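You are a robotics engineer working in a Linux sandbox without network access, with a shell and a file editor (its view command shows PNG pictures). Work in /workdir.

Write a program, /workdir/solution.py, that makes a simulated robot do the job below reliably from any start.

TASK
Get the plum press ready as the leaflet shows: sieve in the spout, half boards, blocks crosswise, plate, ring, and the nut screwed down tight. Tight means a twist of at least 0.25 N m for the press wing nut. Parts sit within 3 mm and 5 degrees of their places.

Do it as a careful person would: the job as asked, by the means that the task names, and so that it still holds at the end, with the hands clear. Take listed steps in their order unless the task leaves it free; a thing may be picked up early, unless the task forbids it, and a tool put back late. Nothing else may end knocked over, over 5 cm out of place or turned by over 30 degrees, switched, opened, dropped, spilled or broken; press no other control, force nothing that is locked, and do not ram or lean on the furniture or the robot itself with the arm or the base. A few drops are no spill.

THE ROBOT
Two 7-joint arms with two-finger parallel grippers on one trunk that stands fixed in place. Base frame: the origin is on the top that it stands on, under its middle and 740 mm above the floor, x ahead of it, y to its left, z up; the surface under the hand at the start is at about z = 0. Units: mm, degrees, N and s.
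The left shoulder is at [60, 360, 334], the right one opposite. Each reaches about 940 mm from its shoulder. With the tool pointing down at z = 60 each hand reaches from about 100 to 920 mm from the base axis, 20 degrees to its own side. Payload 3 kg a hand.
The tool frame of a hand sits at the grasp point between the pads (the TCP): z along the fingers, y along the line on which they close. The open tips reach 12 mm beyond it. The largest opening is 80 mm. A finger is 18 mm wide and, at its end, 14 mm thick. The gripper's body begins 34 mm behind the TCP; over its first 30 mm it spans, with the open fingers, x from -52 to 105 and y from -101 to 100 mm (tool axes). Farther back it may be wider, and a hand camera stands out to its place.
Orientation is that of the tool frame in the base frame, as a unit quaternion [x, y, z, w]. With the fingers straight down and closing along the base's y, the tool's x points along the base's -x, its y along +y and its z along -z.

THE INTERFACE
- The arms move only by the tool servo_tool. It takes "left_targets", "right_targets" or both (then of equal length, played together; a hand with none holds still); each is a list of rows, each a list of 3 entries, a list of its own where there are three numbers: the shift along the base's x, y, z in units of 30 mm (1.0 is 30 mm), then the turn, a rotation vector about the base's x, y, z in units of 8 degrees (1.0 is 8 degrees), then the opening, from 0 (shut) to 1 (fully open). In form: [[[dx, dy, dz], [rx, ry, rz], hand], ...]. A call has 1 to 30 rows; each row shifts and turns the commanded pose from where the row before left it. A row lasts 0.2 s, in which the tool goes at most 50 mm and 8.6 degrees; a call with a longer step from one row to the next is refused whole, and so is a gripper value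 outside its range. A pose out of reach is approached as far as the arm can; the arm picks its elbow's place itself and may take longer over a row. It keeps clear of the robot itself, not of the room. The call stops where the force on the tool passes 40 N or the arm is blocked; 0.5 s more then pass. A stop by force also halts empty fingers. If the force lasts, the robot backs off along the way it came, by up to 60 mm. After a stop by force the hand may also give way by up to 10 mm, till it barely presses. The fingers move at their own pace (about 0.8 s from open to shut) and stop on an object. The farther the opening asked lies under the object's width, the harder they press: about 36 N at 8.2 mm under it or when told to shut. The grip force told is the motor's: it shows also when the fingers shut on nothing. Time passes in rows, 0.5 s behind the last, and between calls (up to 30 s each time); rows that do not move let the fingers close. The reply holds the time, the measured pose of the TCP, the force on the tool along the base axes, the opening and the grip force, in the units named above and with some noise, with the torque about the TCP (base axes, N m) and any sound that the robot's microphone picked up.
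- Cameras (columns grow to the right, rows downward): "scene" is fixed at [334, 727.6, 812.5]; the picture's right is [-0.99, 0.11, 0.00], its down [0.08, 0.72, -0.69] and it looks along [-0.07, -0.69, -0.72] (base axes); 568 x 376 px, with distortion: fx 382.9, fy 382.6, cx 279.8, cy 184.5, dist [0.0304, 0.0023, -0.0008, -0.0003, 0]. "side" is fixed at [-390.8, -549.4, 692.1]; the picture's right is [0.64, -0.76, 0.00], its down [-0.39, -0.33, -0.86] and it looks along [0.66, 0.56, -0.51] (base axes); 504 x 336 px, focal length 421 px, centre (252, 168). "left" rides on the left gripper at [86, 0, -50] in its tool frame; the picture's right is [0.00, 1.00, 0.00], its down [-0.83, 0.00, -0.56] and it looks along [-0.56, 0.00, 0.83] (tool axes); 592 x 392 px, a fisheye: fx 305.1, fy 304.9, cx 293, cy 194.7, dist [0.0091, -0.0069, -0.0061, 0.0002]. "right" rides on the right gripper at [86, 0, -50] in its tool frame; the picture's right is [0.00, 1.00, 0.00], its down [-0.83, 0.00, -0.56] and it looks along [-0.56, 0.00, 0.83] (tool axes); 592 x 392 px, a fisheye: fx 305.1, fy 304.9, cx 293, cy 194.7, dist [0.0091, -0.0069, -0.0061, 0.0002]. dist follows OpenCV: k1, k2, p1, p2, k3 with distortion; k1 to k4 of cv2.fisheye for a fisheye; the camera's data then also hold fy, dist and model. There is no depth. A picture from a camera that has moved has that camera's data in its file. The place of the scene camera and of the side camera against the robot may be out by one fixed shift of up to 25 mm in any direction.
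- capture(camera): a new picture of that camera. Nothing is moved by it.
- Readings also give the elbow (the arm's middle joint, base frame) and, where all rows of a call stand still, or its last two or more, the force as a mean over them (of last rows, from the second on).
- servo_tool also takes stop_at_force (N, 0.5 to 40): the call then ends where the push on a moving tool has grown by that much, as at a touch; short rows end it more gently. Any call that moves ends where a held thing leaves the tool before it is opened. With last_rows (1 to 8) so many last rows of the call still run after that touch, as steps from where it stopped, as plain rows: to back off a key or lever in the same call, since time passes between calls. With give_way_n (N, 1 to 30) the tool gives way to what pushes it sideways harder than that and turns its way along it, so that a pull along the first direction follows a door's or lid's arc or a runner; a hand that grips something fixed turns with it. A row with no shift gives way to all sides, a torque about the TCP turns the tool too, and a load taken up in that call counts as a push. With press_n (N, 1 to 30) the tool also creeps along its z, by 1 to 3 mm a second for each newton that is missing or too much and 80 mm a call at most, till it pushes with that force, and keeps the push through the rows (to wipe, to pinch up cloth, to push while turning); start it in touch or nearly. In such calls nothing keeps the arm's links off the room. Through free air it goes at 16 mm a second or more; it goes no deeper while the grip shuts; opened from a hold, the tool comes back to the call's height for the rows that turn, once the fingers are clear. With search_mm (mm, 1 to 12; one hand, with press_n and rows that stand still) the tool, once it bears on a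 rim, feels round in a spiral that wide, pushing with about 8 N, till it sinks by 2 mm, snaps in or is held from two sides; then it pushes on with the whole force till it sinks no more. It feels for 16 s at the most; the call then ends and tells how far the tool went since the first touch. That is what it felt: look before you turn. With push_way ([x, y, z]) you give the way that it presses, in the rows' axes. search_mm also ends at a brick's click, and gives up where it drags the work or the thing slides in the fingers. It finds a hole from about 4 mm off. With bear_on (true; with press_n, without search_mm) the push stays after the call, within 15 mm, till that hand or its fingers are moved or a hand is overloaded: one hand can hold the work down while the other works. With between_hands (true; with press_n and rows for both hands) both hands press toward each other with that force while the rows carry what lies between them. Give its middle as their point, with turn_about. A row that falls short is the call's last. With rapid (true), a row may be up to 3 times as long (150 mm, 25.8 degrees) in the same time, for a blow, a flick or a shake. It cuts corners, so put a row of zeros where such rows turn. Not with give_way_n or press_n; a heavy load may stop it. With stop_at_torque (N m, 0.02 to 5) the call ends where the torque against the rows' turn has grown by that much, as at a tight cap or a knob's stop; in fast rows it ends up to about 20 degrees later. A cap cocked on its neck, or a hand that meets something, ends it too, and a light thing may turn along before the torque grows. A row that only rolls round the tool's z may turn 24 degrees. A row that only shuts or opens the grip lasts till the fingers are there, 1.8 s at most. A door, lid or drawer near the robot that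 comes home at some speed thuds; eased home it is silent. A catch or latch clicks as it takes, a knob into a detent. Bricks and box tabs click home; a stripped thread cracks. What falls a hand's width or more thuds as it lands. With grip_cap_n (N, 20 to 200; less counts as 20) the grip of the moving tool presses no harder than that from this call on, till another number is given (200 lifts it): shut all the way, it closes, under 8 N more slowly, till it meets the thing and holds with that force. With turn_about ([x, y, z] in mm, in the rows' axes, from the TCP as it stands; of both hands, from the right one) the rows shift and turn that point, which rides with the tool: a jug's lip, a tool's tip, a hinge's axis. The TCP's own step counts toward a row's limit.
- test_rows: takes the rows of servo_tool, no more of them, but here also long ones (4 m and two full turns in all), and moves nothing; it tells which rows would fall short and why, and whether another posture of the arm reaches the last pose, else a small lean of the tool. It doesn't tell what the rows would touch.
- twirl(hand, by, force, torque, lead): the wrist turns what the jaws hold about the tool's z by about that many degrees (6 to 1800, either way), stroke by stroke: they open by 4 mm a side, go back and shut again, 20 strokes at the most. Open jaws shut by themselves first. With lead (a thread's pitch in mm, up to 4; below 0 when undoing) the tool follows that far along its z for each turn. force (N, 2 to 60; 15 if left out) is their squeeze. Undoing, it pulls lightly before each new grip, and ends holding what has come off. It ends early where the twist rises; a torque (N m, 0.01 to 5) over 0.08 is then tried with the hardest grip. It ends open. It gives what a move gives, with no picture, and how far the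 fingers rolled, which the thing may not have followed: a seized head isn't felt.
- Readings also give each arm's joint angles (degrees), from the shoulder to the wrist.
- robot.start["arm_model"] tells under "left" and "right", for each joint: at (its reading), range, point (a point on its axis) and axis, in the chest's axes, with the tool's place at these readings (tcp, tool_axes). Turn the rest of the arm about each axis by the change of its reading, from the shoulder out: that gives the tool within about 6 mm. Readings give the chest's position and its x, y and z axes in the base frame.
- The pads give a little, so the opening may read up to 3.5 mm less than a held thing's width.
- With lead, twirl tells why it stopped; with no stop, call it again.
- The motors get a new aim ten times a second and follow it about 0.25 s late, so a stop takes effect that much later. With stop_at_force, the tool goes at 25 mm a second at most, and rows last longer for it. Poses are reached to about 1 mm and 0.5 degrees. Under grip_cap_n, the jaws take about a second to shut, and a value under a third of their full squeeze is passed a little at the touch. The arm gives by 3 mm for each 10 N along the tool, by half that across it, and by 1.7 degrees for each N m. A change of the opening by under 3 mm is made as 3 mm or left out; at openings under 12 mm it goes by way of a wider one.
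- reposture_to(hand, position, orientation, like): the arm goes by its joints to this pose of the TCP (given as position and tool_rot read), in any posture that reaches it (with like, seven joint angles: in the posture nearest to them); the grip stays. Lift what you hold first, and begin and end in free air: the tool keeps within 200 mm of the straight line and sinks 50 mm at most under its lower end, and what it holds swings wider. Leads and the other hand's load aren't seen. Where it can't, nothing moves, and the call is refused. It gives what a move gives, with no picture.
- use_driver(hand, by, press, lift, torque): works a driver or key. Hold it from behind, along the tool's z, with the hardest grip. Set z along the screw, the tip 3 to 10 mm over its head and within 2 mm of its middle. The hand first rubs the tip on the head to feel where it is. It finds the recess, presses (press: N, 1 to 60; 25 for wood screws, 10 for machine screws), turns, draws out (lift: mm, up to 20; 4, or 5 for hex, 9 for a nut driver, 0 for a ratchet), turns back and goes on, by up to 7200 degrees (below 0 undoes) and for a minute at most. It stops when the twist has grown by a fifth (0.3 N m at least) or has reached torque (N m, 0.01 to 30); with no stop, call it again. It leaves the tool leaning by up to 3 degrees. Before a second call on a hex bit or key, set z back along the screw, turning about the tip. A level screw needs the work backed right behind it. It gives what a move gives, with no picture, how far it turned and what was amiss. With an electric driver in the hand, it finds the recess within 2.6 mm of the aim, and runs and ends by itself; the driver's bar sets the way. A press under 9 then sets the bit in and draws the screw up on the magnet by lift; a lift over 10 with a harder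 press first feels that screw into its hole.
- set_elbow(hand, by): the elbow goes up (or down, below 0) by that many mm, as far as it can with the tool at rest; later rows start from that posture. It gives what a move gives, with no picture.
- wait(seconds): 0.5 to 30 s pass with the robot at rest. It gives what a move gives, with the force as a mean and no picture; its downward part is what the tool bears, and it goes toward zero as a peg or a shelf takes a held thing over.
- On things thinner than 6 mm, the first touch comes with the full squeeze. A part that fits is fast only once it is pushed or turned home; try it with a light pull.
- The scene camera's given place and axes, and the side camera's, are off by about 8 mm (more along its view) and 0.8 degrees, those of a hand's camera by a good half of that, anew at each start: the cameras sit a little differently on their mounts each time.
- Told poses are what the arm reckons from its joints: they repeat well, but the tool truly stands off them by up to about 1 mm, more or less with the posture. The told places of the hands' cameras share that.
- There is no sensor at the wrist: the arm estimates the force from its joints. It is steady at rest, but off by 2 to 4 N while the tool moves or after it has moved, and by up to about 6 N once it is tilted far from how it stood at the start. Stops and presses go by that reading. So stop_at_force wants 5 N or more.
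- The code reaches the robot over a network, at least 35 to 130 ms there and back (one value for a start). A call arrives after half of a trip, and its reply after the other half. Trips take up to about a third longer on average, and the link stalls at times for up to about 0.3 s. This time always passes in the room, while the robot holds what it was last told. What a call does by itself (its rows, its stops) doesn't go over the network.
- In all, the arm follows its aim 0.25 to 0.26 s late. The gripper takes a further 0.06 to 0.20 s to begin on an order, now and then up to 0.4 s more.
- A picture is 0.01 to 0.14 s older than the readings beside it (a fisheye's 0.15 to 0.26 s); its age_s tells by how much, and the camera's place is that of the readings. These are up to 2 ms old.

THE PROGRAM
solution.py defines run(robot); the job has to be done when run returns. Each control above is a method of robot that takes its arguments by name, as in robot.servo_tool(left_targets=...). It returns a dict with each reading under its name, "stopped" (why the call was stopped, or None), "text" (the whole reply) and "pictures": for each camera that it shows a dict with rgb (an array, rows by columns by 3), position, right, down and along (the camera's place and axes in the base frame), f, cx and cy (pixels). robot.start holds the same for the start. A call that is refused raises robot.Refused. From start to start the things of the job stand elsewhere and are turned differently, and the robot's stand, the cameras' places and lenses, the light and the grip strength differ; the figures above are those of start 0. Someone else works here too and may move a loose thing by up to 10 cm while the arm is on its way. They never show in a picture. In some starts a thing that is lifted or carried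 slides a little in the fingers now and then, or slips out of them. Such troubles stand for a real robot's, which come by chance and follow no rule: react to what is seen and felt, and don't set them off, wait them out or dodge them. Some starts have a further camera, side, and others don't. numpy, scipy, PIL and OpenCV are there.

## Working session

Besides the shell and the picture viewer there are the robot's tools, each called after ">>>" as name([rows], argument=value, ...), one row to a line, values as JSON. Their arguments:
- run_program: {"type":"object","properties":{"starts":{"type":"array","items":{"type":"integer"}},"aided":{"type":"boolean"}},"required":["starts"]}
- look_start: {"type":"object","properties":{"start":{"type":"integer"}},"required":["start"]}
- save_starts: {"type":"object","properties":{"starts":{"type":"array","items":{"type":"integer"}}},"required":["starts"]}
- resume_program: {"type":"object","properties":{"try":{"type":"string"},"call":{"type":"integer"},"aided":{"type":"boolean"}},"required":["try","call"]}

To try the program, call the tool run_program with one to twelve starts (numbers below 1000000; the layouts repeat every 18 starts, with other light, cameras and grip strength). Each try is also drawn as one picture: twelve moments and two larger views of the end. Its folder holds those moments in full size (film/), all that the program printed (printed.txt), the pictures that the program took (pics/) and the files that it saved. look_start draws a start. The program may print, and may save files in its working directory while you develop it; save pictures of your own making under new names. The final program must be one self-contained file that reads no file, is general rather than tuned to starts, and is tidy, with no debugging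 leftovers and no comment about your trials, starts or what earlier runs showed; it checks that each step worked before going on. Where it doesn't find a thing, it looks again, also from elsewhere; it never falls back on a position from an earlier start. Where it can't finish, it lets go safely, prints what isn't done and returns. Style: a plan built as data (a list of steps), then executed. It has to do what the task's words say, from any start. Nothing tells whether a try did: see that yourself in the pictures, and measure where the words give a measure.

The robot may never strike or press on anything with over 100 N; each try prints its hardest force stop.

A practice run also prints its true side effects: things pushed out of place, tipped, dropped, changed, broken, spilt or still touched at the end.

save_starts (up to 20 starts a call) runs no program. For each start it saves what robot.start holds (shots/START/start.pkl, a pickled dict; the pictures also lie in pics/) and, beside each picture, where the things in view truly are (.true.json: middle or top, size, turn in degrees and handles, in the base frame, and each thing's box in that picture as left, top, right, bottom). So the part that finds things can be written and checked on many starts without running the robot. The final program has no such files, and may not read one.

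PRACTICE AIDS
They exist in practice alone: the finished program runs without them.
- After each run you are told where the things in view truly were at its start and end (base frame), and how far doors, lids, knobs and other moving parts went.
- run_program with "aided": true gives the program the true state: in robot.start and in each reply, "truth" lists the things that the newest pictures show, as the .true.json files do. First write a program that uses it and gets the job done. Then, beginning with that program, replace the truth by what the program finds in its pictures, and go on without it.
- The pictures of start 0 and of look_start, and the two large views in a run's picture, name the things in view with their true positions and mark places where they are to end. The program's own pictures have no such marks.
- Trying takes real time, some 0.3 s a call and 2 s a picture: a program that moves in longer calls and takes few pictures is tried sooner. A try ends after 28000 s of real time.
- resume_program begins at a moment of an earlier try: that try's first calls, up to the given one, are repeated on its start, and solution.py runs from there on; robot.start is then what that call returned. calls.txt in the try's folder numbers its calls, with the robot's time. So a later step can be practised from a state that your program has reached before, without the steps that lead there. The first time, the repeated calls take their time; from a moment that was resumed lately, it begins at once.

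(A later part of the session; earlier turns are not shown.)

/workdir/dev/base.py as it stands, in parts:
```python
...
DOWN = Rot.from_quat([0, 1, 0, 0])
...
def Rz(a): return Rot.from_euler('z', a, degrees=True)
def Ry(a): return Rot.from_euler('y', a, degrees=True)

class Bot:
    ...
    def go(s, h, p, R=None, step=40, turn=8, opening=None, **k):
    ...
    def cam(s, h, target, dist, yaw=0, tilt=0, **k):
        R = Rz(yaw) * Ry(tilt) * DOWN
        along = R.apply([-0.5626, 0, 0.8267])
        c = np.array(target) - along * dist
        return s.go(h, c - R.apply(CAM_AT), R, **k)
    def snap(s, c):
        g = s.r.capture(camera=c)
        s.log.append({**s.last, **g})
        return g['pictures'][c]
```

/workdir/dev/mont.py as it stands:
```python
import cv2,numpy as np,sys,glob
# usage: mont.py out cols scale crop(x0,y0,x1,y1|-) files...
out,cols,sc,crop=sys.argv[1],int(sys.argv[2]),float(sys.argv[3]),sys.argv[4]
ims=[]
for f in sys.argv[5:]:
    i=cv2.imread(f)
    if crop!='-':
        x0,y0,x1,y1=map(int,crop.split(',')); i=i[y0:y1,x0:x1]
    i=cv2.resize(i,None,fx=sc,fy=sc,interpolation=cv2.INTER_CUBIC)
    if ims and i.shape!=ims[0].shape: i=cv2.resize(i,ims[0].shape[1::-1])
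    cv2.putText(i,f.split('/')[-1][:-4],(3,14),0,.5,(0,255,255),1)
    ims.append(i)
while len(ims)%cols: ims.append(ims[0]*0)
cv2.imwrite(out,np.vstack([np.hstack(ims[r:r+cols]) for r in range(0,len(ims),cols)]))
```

View /workdir/tmp/m0.png

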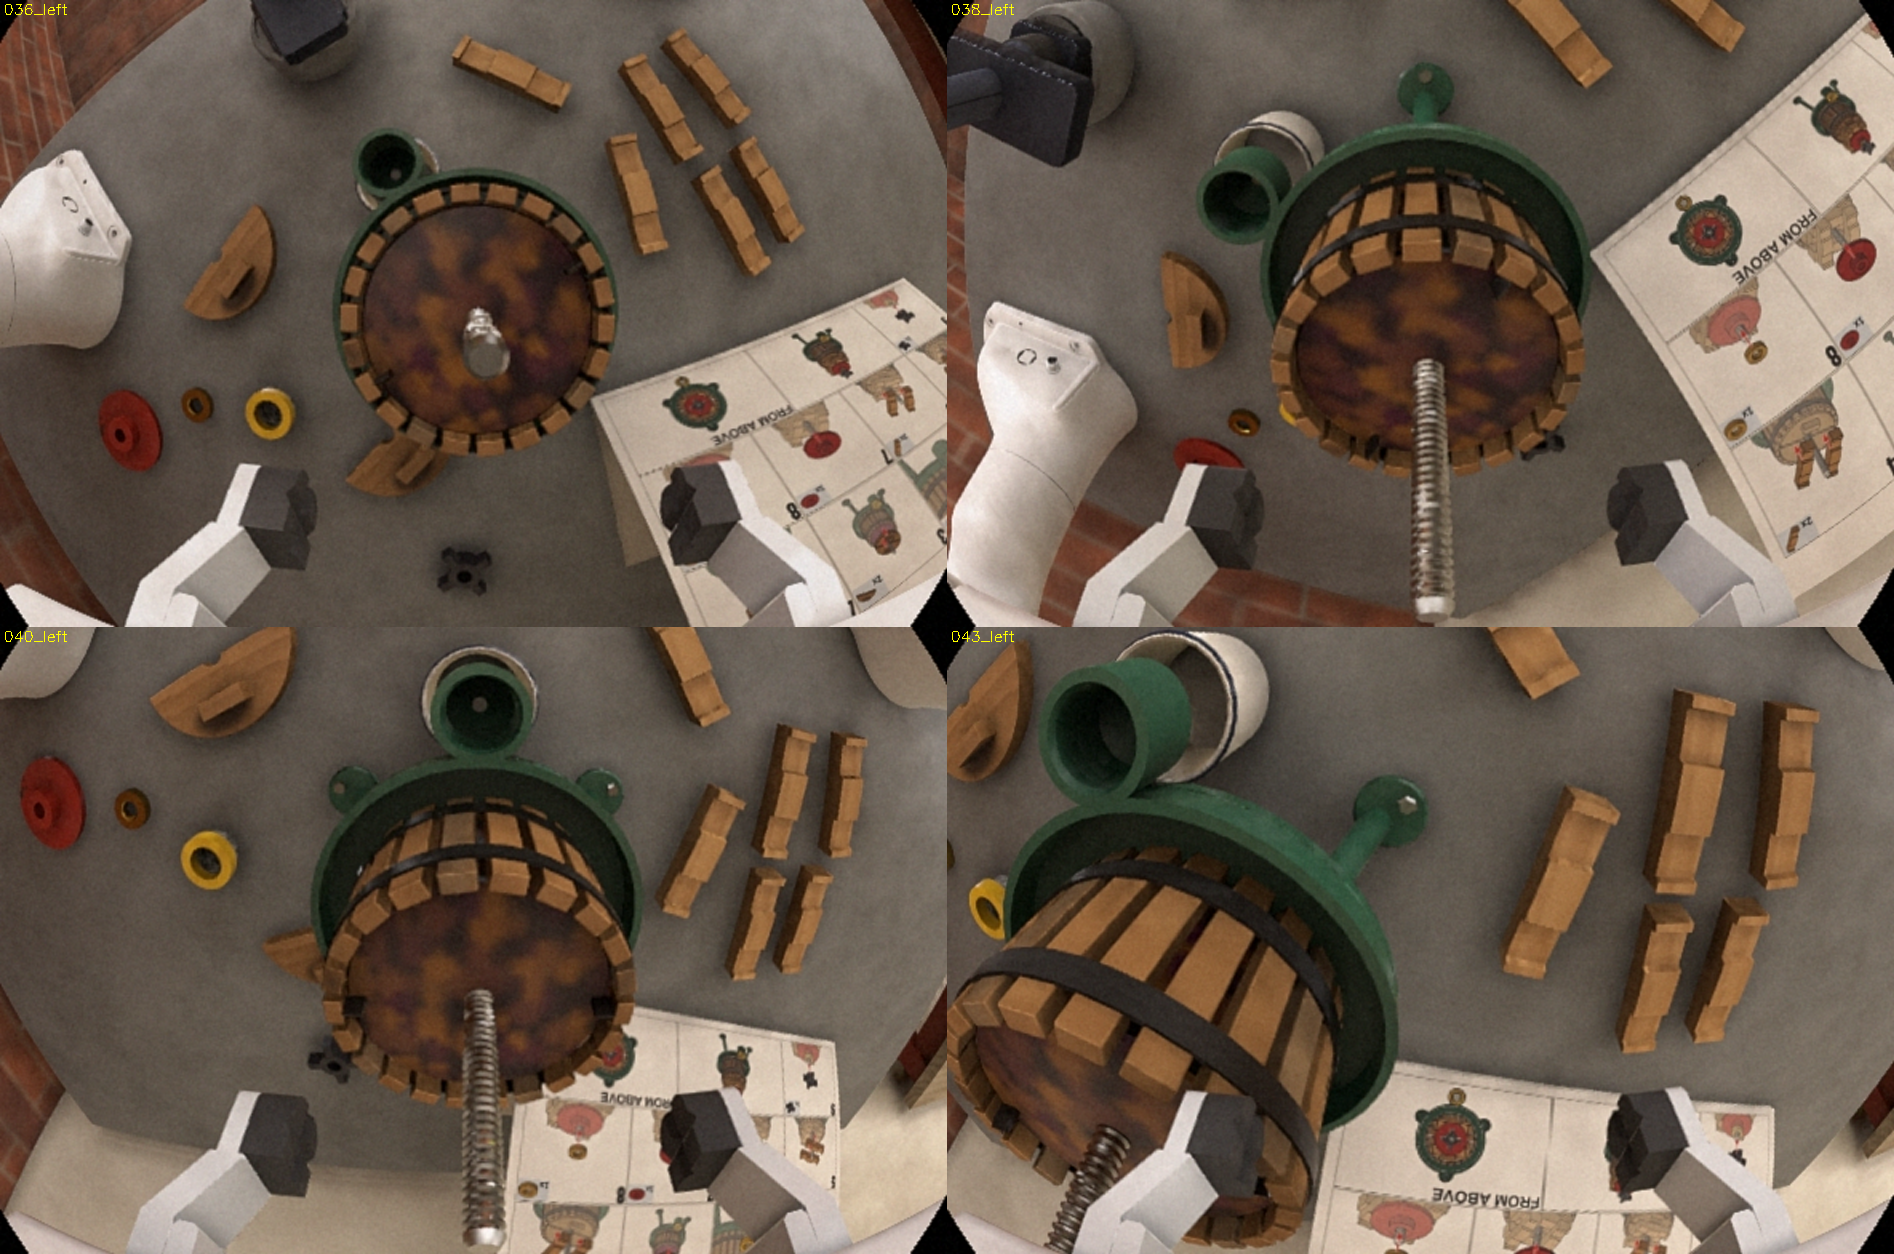

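View /workdir/tmp/m1.png

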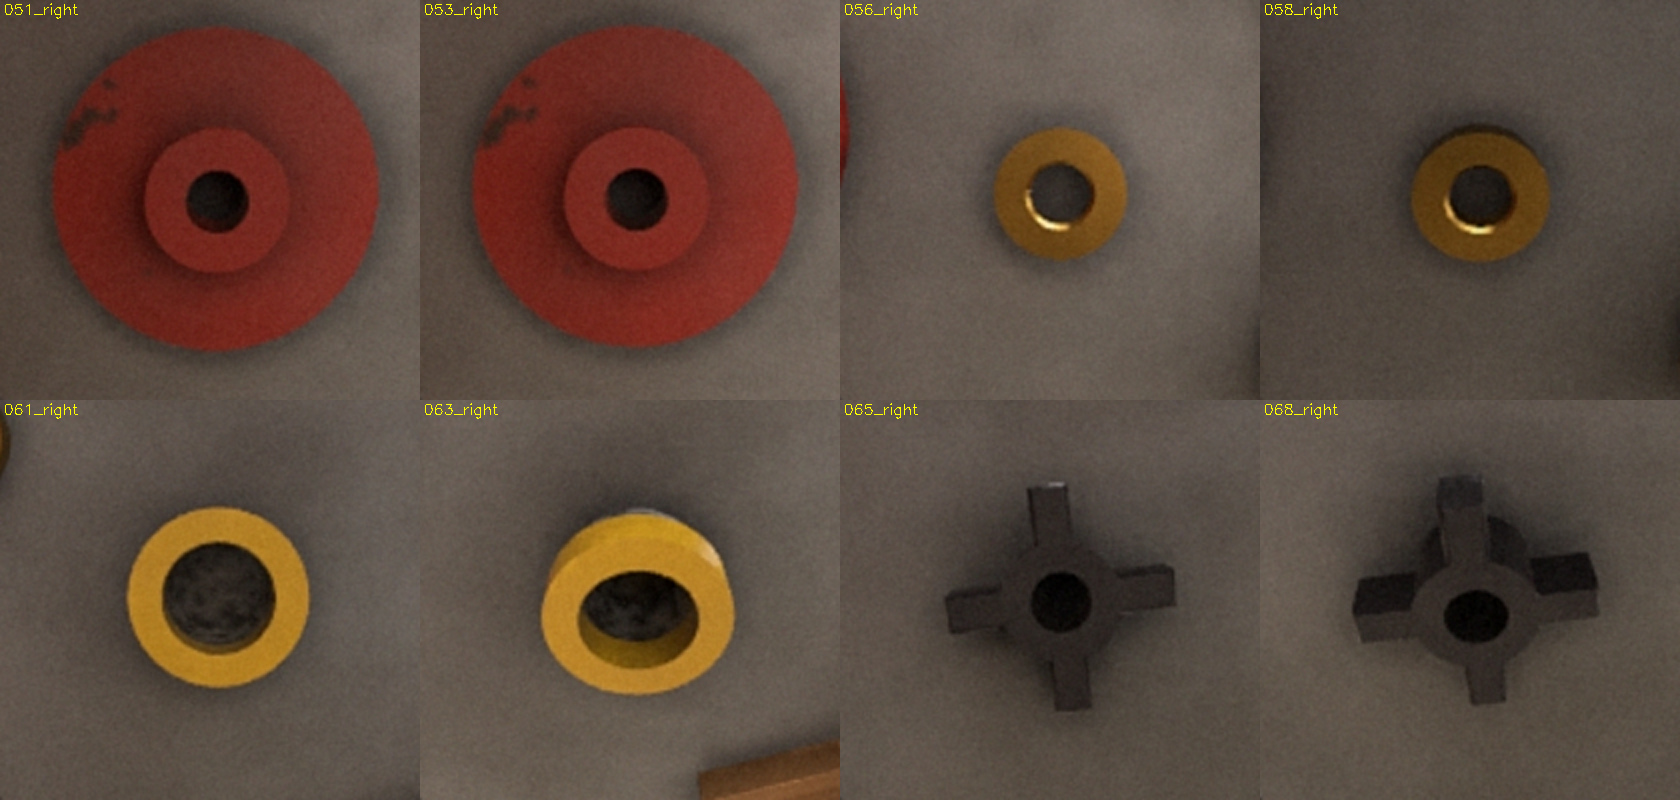

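View /workdir/runs/004_start0/film.png

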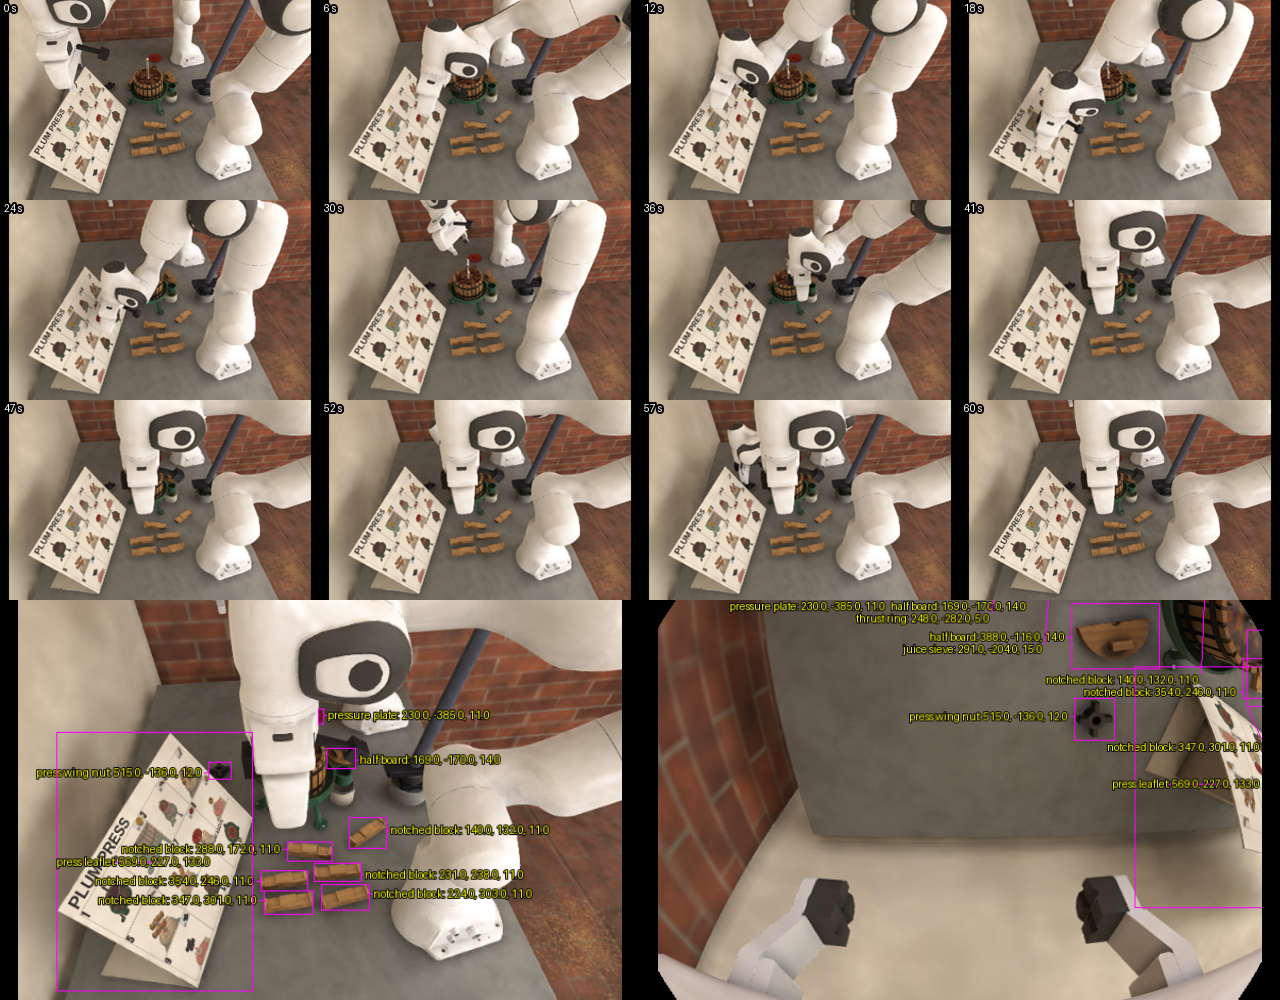

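```bash
cd /workdir; cat > dev/cam.py <<'EOF'
import numpy as np, cv2, pickle
from scipy.spatial.transform import Rotation as Rot
from scipy.optimize import least_squares
class Cam:
    def __init__(s, p, cal=np.zeros(6)):
        s.p=p; s.rgb=p['rgb']
        s.R0=np.array([p['right'],p['down'],p['along']]).T
        u,_,vt=np.linalg.svd(s.R0); s.R0=u@vt
        s.t0=np.array(p['position'],float)
        s.f=np.array([p['f'],p.get('fy',p['f'])]); s.c=np.array([p['cx'],p['cy']])
        s.k=np.array(p.get('dist',[0]*5),float); s.fish=p.get('model')=='fisheye'
        s.set(cal)
    def set(s,cal):
        s.R=s.R0@Rot.from_rotvec(cal[3:6],degrees=True).as_matrix(); s.t=s.t0+s.R0@cal[:3]; return s
    def proj(s,P):
        q=(np.asarray(P,float)-s.t)@s.R
        if s.fish:
            r=np.hypot(q[...,0],q[...,1])+1e-9; th=np.arctan2(r,q[...,2]); t2=th*th
            d=th*(1+t2*(s.k[0]+t2*(s.k[1]+t2*(s.k[2]+t2*s.k[3]))))
            return q[...,:2]*(d/r)[...,None]*s.f+s.c
        x=q[...,:2]/q[...,2:]; r2=(x*x).sum(-1,keepdims=True)
        return x*(1+s.k[0]*r2+s.k[1]*r2*r2)*s.f+s.c
    def ray(s,uv):
        x=(np.asarray(uv,float)-s.c)/s.f; d=np.linalg.norm(x,axis=-1)+1e-9
        if s.fish:
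            th=d.copy()
            for _ in range(8):
                t2=th*th; th=d/(1+t2*(s.k[0]+t2*(s.k[1]+t2*(s.k[2]+t2*s.k[3]))))
        else:
            r=d.copy()
            for _ in range(8): r=d/(1+s.k[0]*r*r+s.k[1]*r**4)
            th=np.arctan(r)
        v=np.concatenate([x*(np.sin(th)/d)[...,None],np.cos(th)[...,None]],-1)
        return v@s.R.T
    def plane(s,uv,z):
        v=s.ray(uv); return s.t+v*((z-s.t[2])/v[...,2])[...,None]
def tri(cams,uvs):
    A=np.zeros((3,3));b=np.zeros(3)
    for c,u in zip(cams,uvs):
        v=c.ray(u); M=np.eye(3)-np.outer(v,v); A+=M; b+=M@c.t
    X=np.linalg.solve(A,b)
    return X,[float(np.linalg.norm(c.proj(X)-u)) for c,u in zip(cams,uvs)]
def load(run):
    L=pickle.load(open(run+'/log.pkl','rb'))
    return L,[Cam(list(l['pictures'].values())[0]) for l in L]
EOF
python3 - <<'EOF'
import sys; sys.path.insert(0,'dev')
from cam import *
L,C=load('runs/004_start0')
print(L[13].keys()); print(L[13]['text'])
a,b,c,d=C[13:17]
s=1.6
def px(x,y,k): return np.array([(x-947*(k%2))/s,(y-627*(k//2))/s])
print('spindle top',tri([a,b,c],[px(488,355,0),px(1434,612,1),px(486,1240,2)]))
print('spindle base',tri([b,c,d],[px(1430,372,1),px(480,1002,2),px(1112,1142,3)]))
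print('spout top',tri([a,b,c,d],[px(388,163,0),px(1237,203,1),px(482,716,2),px(1093,738,3)]))
print('bolt',tri([b,c,d],[px(1424,76,1),px(614,791,2),px(1407,806,3)]))
print('rib',tri([c,d],[px(353,1008,2),px(1003,1115,3)]))
EOF
```

```text
dict_keys(['stopped', 'text', 't', 'left_position', 'left_tool_rot', 'left_wrist_force', 'left_torque', 'left_width', 'left_grasp_force', 'left_joint angles', 'left_elbow', 'right_position', 'right_tool_rot', 'right_wrist_force', 'right_torque', 'right_width', 'right_grasp_force', 'right_joint angles', 'right_elbow', "left joints allow a turn about the tool's z of", 'chest position', 'chest axes', 'truth', 'pictures', 'taken'])
taken
spindle top (array([303.69271944,   4.44409668, 279.99883593]), [1.2651395545193844, 3.227685268207367, 3.7158949176329243])
spindle base (array([303.94981458,   4.12645418, 167.18475734]), [3.879218148676846, 2.7983631430617426, 1.50827590934979])
spout top (array([187.47438884,   3.76982918, 100.1045735 ]), [1.297414867825238, 3.8472971732227887, 3.3366030473215327, 3.7601714931978822])
bolt (array([247.13509044,  99.26161682,  15.83656304]), [3.345599090476906, 1.2387001943872091, 2.8641091236226157])
rib (array([302.84624416, -53.62906742, 169.59455509]), [1.5564454277600828, 1.815675981662665])
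```

```bash
cd /workdir; cat > dev/kin.py <<'EOF'
import numpy as np
from scipy.spatial.transform import Rotation as Rot
class Kin:
    def __init__(s, start, hand):
        m = start['arm_model'][hand]
        A = np.array(start['chest axes']).T; o = np.array(start['chest position'])
        s.at = np.array(m['at']); s.lo, s.hi = np.array(m['range']).T
        s.pt = np.array(m['point']) @ A.T + o; s.ax = np.array(m['axis']) @ A.T
        s.ax /= np.linalg.norm(s.ax, axis=1, keepdims=True)
        s.tcp = A @ m['tcp'] + o; s.R = A @ np.array(m['tool_axes']).T
    def fk(s, q):
        q = np.atleast_2d(q); n = len(q)
        R = np.tile(np.eye(3), (n, 1, 1)); t = np.zeros((n, 3)); P = []; W = []
        for j in range(7):
            P.append(R @ s.pt[j] + t); W.append(R @ s.ax[j])
            D = Rot.from_rotvec(np.radians(q[:, j] - s.at[j])[:, None] * s.ax[j]).as_matrix()
            R = R @ D; t = P[-1] - R @ s.pt[j]
        return R @ s.tcp + t, R @ s.R, np.stack(P, 1), np.stack(W, 1)
    def ik(s, p, R, q, it=60, margin=0):
        q = np.array(np.atleast_2d(q), float); lo, hi = s.lo + margin, s.hi - margin
        for _ in range(it):
            x, Q, P, W = s.fk(q)
            e = np.concatenate([(p - x) / 300, Rot.from_matrix(R @ Q.transpose(0, 2, 1)).as_rotvec()], 1)
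            J = np.concatenate([np.cross(W, x[:, None] - P) / 300, W], 2).transpose(0, 2, 1)
            for k in range(2):
                d = (J.transpose(0, 2, 1) @ np.linalg.solve(J @ J.transpose(0, 2, 1) + 1e-3 * np.eye(6), e[..., None]))[..., 0]
                J = J * ~(((q <= lo) & (d < 0)) | ((q >= hi) & (d > 0)))[:, None]
            d /= np.maximum(1, np.abs(d).max(1, keepdims=True) / .35)
            q = np.clip(q + np.degrees(d), lo, hi)
        return q, np.linalg.norm(e, axis=1) * 300
EOF
python3 - <<'EOF'
import sys,pickle,time; sys.path.insert(0,'dev')
from kin import *
from base import *
d=pickle.load(open('shots/0/start.pkl','rb'))
K=Kin(d,'right')
L=pickle.load(open('runs/004_start0/log.pkl','rb'))
for l in L[-8:]:
    x,R,P,W=K.fk(l['right_joint angles']); print(np.round(x[0]-l['right_position'],1), np.round((Rot.from_matrix(R[0])*Rot.from_quat(l['right_tool_rot']).inv()).as_rotvec(degrees=True),2),np.round(P[0,3]-l['right_elbow'],1), l["right joints allow a turn about the tool's z of"] if "right joints allow a turn about the tool's z of" in l else '')
rng=np.random.default_rng(0)
np.set_printoptions(suppress=True,linewidth=200)
for r in (145,170,200,240):
  for tilt in (0,10,20,30):
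    q0=rng.uniform(K.lo,K.hi,(300,7))
    q,e=K.ik(np.array([60+r,-360,15]),(Ry(tilt)*DOWN).as_matrix(),q0,margin=2)
    ok=q[e<.5]
    P=K.fk(ok)[2] if len(ok) else None
    if len(ok): ok=ok[P[:,3,2]>250]
    print(r,tilt,len(ok), np.round(ok[np.argsort(np.abs(ok[:,4]))[:2]]).tolist())
EOF
```

```text
[ 0.1 -0.4 -0. ] [-0.07  0.   -0.02] [ 0.4 -0.1  0.1] [110.0, -200.0]
[-0.7 -0.2 -0. ] [ 0.02  0.05 -0.03] [-0.3 -0.  -0.2] [110.0, -130.0]
[ 0.  -0.3  0.1] [ 0.02 -0.02 -0.05] [-0.7 -0.5  0. ] [110.0, -260.0]
[-0.1 -0.2  0.1] [-0.04  0.04  0.04] [-0.5 -0.6  0.4] [150.0, -170.0]
[0.1 0.1 0.4] [-0.02 -0.01  0.  ] [-0.8 -0.7 -0.5] [30.0, -210.0]
[-0.2 -0.4 -0.2] [-0.01 -0.06  0.03] [-0.2 -0.2  0.3] [130.0, -190.0]
[-0.2 -0.3  0.1] [-0.02 -0.02  0.1 ] [-0.1 -0.3 -0.3] [140.0, -210.0]
[-0.5 -0.4 -0. ] [ 0.03  0.08 -0.08] [-0.7 -0.3  0.1] [140.0, -220.0]
145 0 129 [[-53.0, 18.0, 25.0, 172.0, -139.0, 11.0, 110.0], [-53.0, 18.0, 25.0, 172.0, -139.0, 11.0, 110.0]]
145 10 87 [[-9.0, 18.0, -15.0, 172.0, -109.0, -1.0, 84.0], [-9.0, 18.0, -15.0, 172.0, -109.0, -1.0, 84.0]]
145 20 57 [[42.0, 41.0, -52.0, 162.0, -112.0, -31.0, 102.0], [42.0, 41.0, -52.0, 162.0, -112.0, -31.0, 102.0]]
145 30 154 [[-80.0, 28.0, 54.0, 172.0, -60.0, 40.0, 39.0], [-80.0, 28.0, 54.0, 172.0, -60.0, 40.0, 39.0]]
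170 0 136 [[-70.0, 21.0, 38.0, 172.0, -125.0, 16.0, 92.0], [-70.0, 21.0, 38.0, 172.0, -125.0, 16.0, 92.0]]
170 10 96 [[-41.0, 33.0, 55.0, 170.0, 91.0, -24.0, -77.0], [26.0, 25.0, -44.0, 169.0, -100.0, -14.0, 83.0]]
170 20 173 [[-90.0, 32.0, 59.0, 172.0, -76.0, 38.0, 49.0], [-90.0, 32.0, 59.0, 172.0, -76.0, 38.0, 49.0]]
170 30 127 [[-37.0, 14.0, 28.0, 172.0, -23.0, 28.0, 16.0], [-37.0, 14.0, 28.0, 172.0, -23.0, 28.0, 16.0]]
200 0 161 [[-93.0, 34.0, 56.0, 172.0, -113.0, 30.0, 73.0], [-93.0, 34.0, 56.0, 172.0, -113.0, 30.0, 73.0]]
200 10 166 [[-46.0, 16.0, 22.0, 172.0, -76.0, 10.0, 53.0], [-46.0, 16.0, 22.0, 172.0, -76.0, 10.0, 53.0]]
200 20 162 [[-47.0, 15.0, 33.0, 172.0, -41.0, 20.0, 27.0], [-47.0, 15.0, 33.0, 172.0, -41.0, 20.0, 27.0]]
200 30 130 [[2.0, 13.0, -1.0, 168.0, 1.0, 29.0, -1.0], [5.0, 13.0, -4.0, 168.0, 3.0, 29.0, -2.0]]
240 0 187 [[32.0, 24.0, -44.0, 172.0, -60.0, -19.0, 49.0], [-32.0, 24.0, 44.0, 172.0, 60.0, -19.0, -49.0]]
240 10 180 [[-16.0, 13.0, 6.0, 172.0, -34.0, 6.0, 24.0], [-16.0, 13.0, 6.0, 172.0, -34.0, 6.0, 24.0]]
240 20 156 [[-3.0, 13.0, 2.0, 168.0, -2.0, 19.0, 1.0], [-6.0, 13.0, 5.0, 168.0, -4.0, 20.0, 3.0]]
240 30 144 [[-4.0, 15.0, 4.0, 161.0, -2.0, 33.0, 2.0], [-6.0, 15.0, 5.0, 161.0, -3.0, 33.0, 2.0]]
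```

```bash
cd /workdir; cat > dev/ex2.py <<'EOF'
def run(robot):
    b = Bot(robot)
    b.go('right', [450, -150, 450], DOWN)
    b.go('left', [450, 280, 450], Rz(-90) * DOWN)
    b.cam('left', [450, -150, 500], 270, -90, -56)
    for yaw in (0, 45, 90, 135, -45, -90):
        b.go('right', [450, -150, 450], Rz(yaw) * DOWN); b.snap('left')
    b.go('right', [450, -150, 450], Rz(-90) * DOWN, opening=.3); b.last = robot.wait(seconds=1); b.snap('left')
    b.go('right', [450, -150, 450], Rz(0) * DOWN, opening=.3); b.snap('left'); b.snap('right')
    b.go('right', [450, -350, 450], DOWN, opening=1)
    b.go('left', [450, 280, 450], Rz(-90) * DOWN)
    P = [300, 0, 170]
    for yaw, tilt, d in ((-90, 10, 230), (-90, 34, 230), (-45, 34, 230), (0, 34, 230), (0, 15, 240)):
        b.cam('left', P, d, yaw, tilt); b.snap('left')
    b.cam('left', [185, 0, 100], 230, 0, 20); b.snap('left')
    b.go('left', [300, 280, 380], Rz(-90) * DOWN)
    b.cam('left', [280, 0, 150], 300, -90, -30); b.snap('left')
    b.go('left', [340, 330, 250], Rz(-90) * DOWN)
    B = [347, 301, 11]
    for yaw, tilt, d in ((-87, 0, 150), (-87, -25, 150), (-87, 30, 140), (0, 30, 140)):
        b.cam('left', B, d, yaw, tilt); b.snap('left')
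    b.go('left', [330, 350, 400], DOWN)
    for yaw, tilt, d in ((90, 10, 230), (45, 25, 230)):
        b.go('right', [330, -200, 380], Rz(yaw) * DOWN)
        b.cam('right', P, d, yaw, tilt); b.snap('right')
    b.go('right', [330, -250, 380], Rz(45) * DOWN)
    for t, yaw, tilt, d in (([169, -170, 14], 45, 30, 200), ([169, -170, 14], 90, 25, 190), ([291, -204, 15], 90, -20, 165),
                            ([388, -116, 14], 90, 0, 230), ([515, -136, 12], 90, -25, 150), ([515, -136, 12], 45, -25, 150)):
        b.cam('right', t, d, yaw, tilt); b.snap('right')
    b.go('right', [450, -350, 400], DOWN)
    pickle.dump(b.log, open('log.pkl', 'wb'))
EOF
cat dev/base.py dev/ex2.py > solution.py
```

```text
(no output)
```

>>> run_program(starts=[0], aided=true)

```text
start 0: the program ran to its end; ended at 90 s after 68 calls; force stops 0; side effects: none; picture: runs/005_start0/film.png
truly, at the start (base frame, mm): half board middle [169.0, -170.0, 14.0], turned -71.0 degrees; half board middle [388.0, -116.0, 14.0], turned -73.0 degrees; notched block middle [140.0, 132.0, 11.0], turned 33.0 degrees; notched block middle [231.0, 238.0, 11.0], turned 0.0 degrees; notched block middle [224.0, 303.0, 11.0], turned 9.0 degrees; notched block middle [288.0, 172.0, 11.0], turned -15.0 degrees; notched block middle [354.0, 246.0, 11.0], turned 3.0 degrees; notched block middle [347.0, 301.0, 11.0], turned 3.0 degrees; pressure plate middle [230.0, -385.0, 11.0], turned -112.0 degrees; thrust ring middle [248.0, -282.0, 5.0], turned -82.0 degrees; juice sieve middle [291.0, -204.0, 15.0], turned -81.0 degrees; press wing nut middle [515.0, -136.0, 12.0], turned -83.0 degrees; press leaflet middle [569.0, 227.0, 133.0], turned -104.0 degrees
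truly, at the end (base frame, mm): half board middle [169.0, -170.0, 14.0], turned -71.0 degrees; half board middle [388.0, -116.0, 14.0], turned -73.0 degrees; notched block middle [140.0, 132.0, 11.0], turned 33.0 degrees; notched block middle [231.0, 238.0, 11.0], turned 0.0 degrees; notched block middle [224.0, 303.0, 11.0], turned 9.0 degrees; notched block middle [288.0, 172.0, 11.0], turned -15.0 degrees; notched block middle [354.0, 246.0, 11.0], turned 3.0 degrees; notched block middle [347.0, 301.0, 11.0], turned 3.0 degrees; pressure plate middle [230.0, -385.0, 11.0], turned -112.0 degrees; thrust ring middle [248.0, -282.0, 5.0], turned -82.0 degrees; juice sieve middle [291.0, -204.0, 15.0], turned -81.0 degrees; press wing nut middle [515.0, -136.0, 12.0], turned -83.0 degrees; press leaflet middle [569.0, 227.0, 133.0], turned -104.0 degrees
0.2] w 80.0 q [-42.3, -7.8, 65.2, 173.0, 34.7, 12.1, -98.4] []
go left [345.4 330.8  78.8] err [0.6 0.2 0.5] [-0.18 -0.18 -0.05] None F [-1.5, -1.5, 1.3] w 80.0 q [-37.0, -2.8, 40.3, 168.4, 70.2, 28.7, -150.7] []
go left [349.  261.9  64.3] err [-0.4 -0.  -0.4] [ 0.18 -0.03  0.26] None F [1.1, -0.4, -0.1] w 80.0 q [-73.3, -23.3, 111.2, 162.0, -2.8, 29.2, -48.3] []
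go left [386.1 301.   64.3] err [ 0.1  0.2 -0.4] [0.14 0.13 0.08] None F [-0.3, 0.4, -0.7] w 80.0 q [-106.2, -29.3, 120.1, 145.2, 36.1, 58.3, -19.4] []
go left [330 350 400] err [ 0.2 -0.3 -0.1] [-0.34 -0.11 -0.23] None F [-1.4, -0.8, 0.7] w 80.0 q [-40.4, -64.1, 28.8, 151.8, 25.9, 89.4, -27.5] []
go right [ 330 -200  380] err [-0.2  0.1  1. ] [ 0.16 -0.32 -0.08] None F [0.6, -2.5, 0.2] w 80.0 q [33.3, -45.5, -2.1, 151.5, -1.7, 73.6, -57.6] []
go right [300.  -18.4 315.5] err [ 0.1  0.6 -1. ] [-0.31  0.58  0.11] None F [-1.4, -1.3, -0.2] w 80.0 q [38.9, -16.8, 17.2, 137.3, -0.6, 67.6, -34.9] []
go right [ 330 -200  380] err [-0.6 -1.2  0.2] [-0.02 -0.26 -0.33] None F [-0.3, 1.9, 0.2] w 80.0 q [25.7, -45.7, 4.0, 151.7, 2.9, 73.7, -16.9] []
go right [314.1  14.1 315.4] err [ 0.7 -0.1  0.6] [ 0.11 -0.17  0.31] None F [-0.7, 2.3, -1.4] w 80.0 q [31.3, -0.3, 22.8, 118.6, 3.7, 86.2, 7.7] []
go right [ 330 -250  380] err [-0.7 -1.  -1. ] [ 0.42  0.18 -0.23] None F [-1.1, 1.6, 0.1] w 80.0 q [21.9, -50.1, 0.0, 154.2, 0.4, 76.0, -23.1] []
go right [ 193.5 -145.5  127.1] err [ 0.3 -0.   0.5] [-0.75  0.32  0.07] None F [1.9, 2.0, 0.6] w 80.0 q [32.3, -8.7, 23.9, 161.7, 10.0, 57.2, 2.3] []
go right [ 169.  -143.7  119.9] err [ 0.1  1.3 -0.2] [0.19 0.39 0.25] None F [1.9, -1.7, 0.6] w 80.0 q [41.1, -14.4, 30.0, 168.7, -1.8, 47.3, -20.0] []
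go right [ 291.  -240.    93.9] err [-72.9  60.1  15.3] [-27.22   0.12  -0.23] None F [-0.8, 0.8, -0.1] w 80.0 q [-3.5, -95.1, 96.6, 173.5, 89.9, 94.7, -87.4] []
go right [ 388.  -159.4  154.1] err [-82.9 -10.5 -21.9] [-3.32  0.08  0.41] None F [-2.1, 0.3, -1.6] w 80.0 q [-29.6, -82.2, 88.3, 163.4, 82.8, 82.4, -102.8] []
go right [ 515.  -165.8   79.8] err [-0.6  0.1 -0.1] [-0.25  0.29 -0.18] None F [-1.0, -2.6, 0.4] w 80.0 q [-36.6, 31.1, 51.3, 142.4, 2.8, 12.7, -83.0] []
go right [ 493.9 -157.1   79.8] err [ 0.2 -0.7  0.4] [-0.09 -0.14 -0.37] None F [-0.5, -1.6, 0.1] w 80.0 q [-16.3, 25.2, 42.7, 151.4, 26.5, -15.6, -51.6] []
go right [ 450 -350  400] err [-0.6  1.3 -0.3] [ 0.   -0.23  0.57] None F [0.2, 0.5, -1.1] w 80.0 q [-41.1, -38.3, 34.8, 137.9, 21.5, 75.9, -18.4] []
```

```bash
cd /workdir; F=($(ls runs/005_start0/pics/*.png | grep -v /000_)); echo ${#F[@]} ${F[@]##*/}; python3 dev/mont.py tmp/m0.png 4 1.6 150,40,440,350 ${F[@]:0:8}; python3 dev/mont.py tmp/m1.png 3 1.05 - ${F[@]:8:18}
```

```text
28 006_left.png 008_left.png 010_left.png 013_left.png 016_left.png 018_left.png 021_left.png 024_left.png 025_right.png 030_left.png 033_left.png 035_left.png 037_left.png 040_left.png 042_left.png 046_left.png 049_left.png 051_left.png 054_left.png 057_left.png 062_right.png 066_right.png 069_right.png 072_right.png 074_right.png 077_right.png 079_right.png 082_right.png
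```

View /workdir/tmp/m0.png

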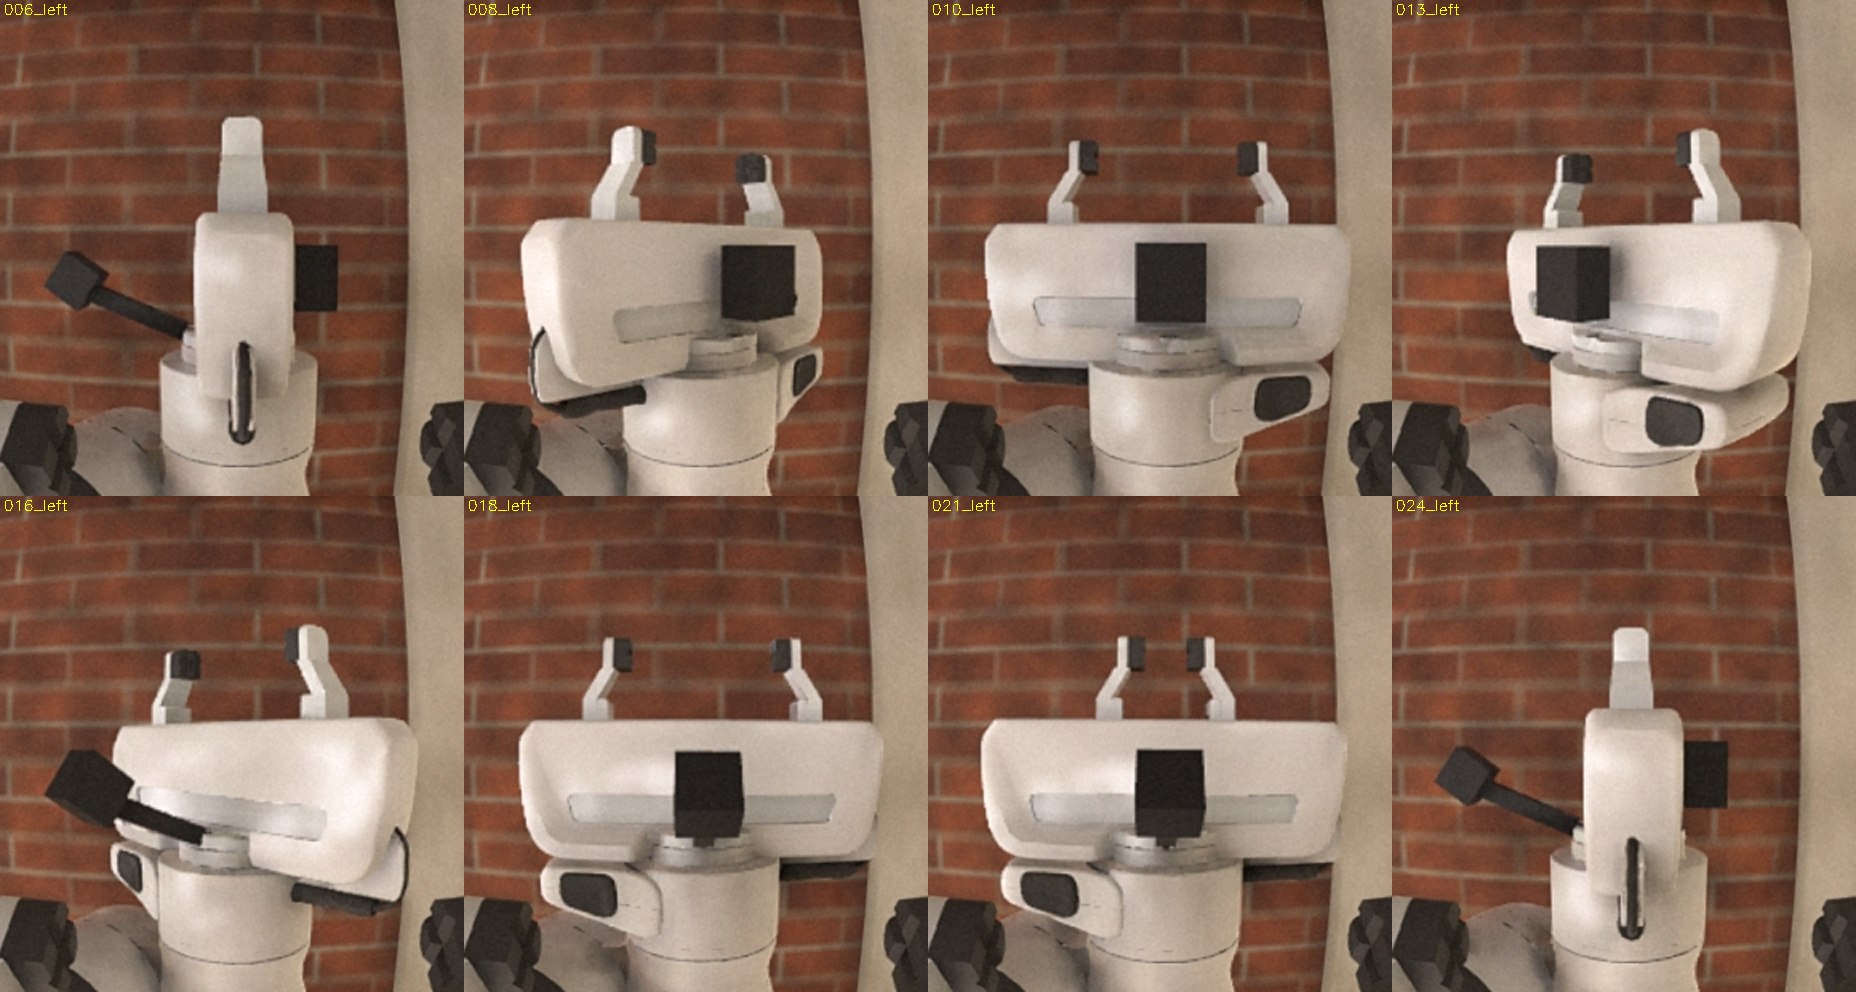

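```bash
cd /workdir; P=runs/005_start0/pics; python3 dev/mont.py tmp/m1.png 3 2 140,20,450,340 $P/030_left.png $P/033_left.png $P/037_left.png $P/040_left.png $P/042_left.png $P/046_left.png;  python3 dev/mont.py tmp/m2.png 4 1.8 165,85,425,305 $P/049_left.png $P/051_left.png $P/054_left.png $P/057_left.png $P/069_right.png $P/072_right.png $P/079_right.png $P/082_right.png
```

```text
(no output)
```

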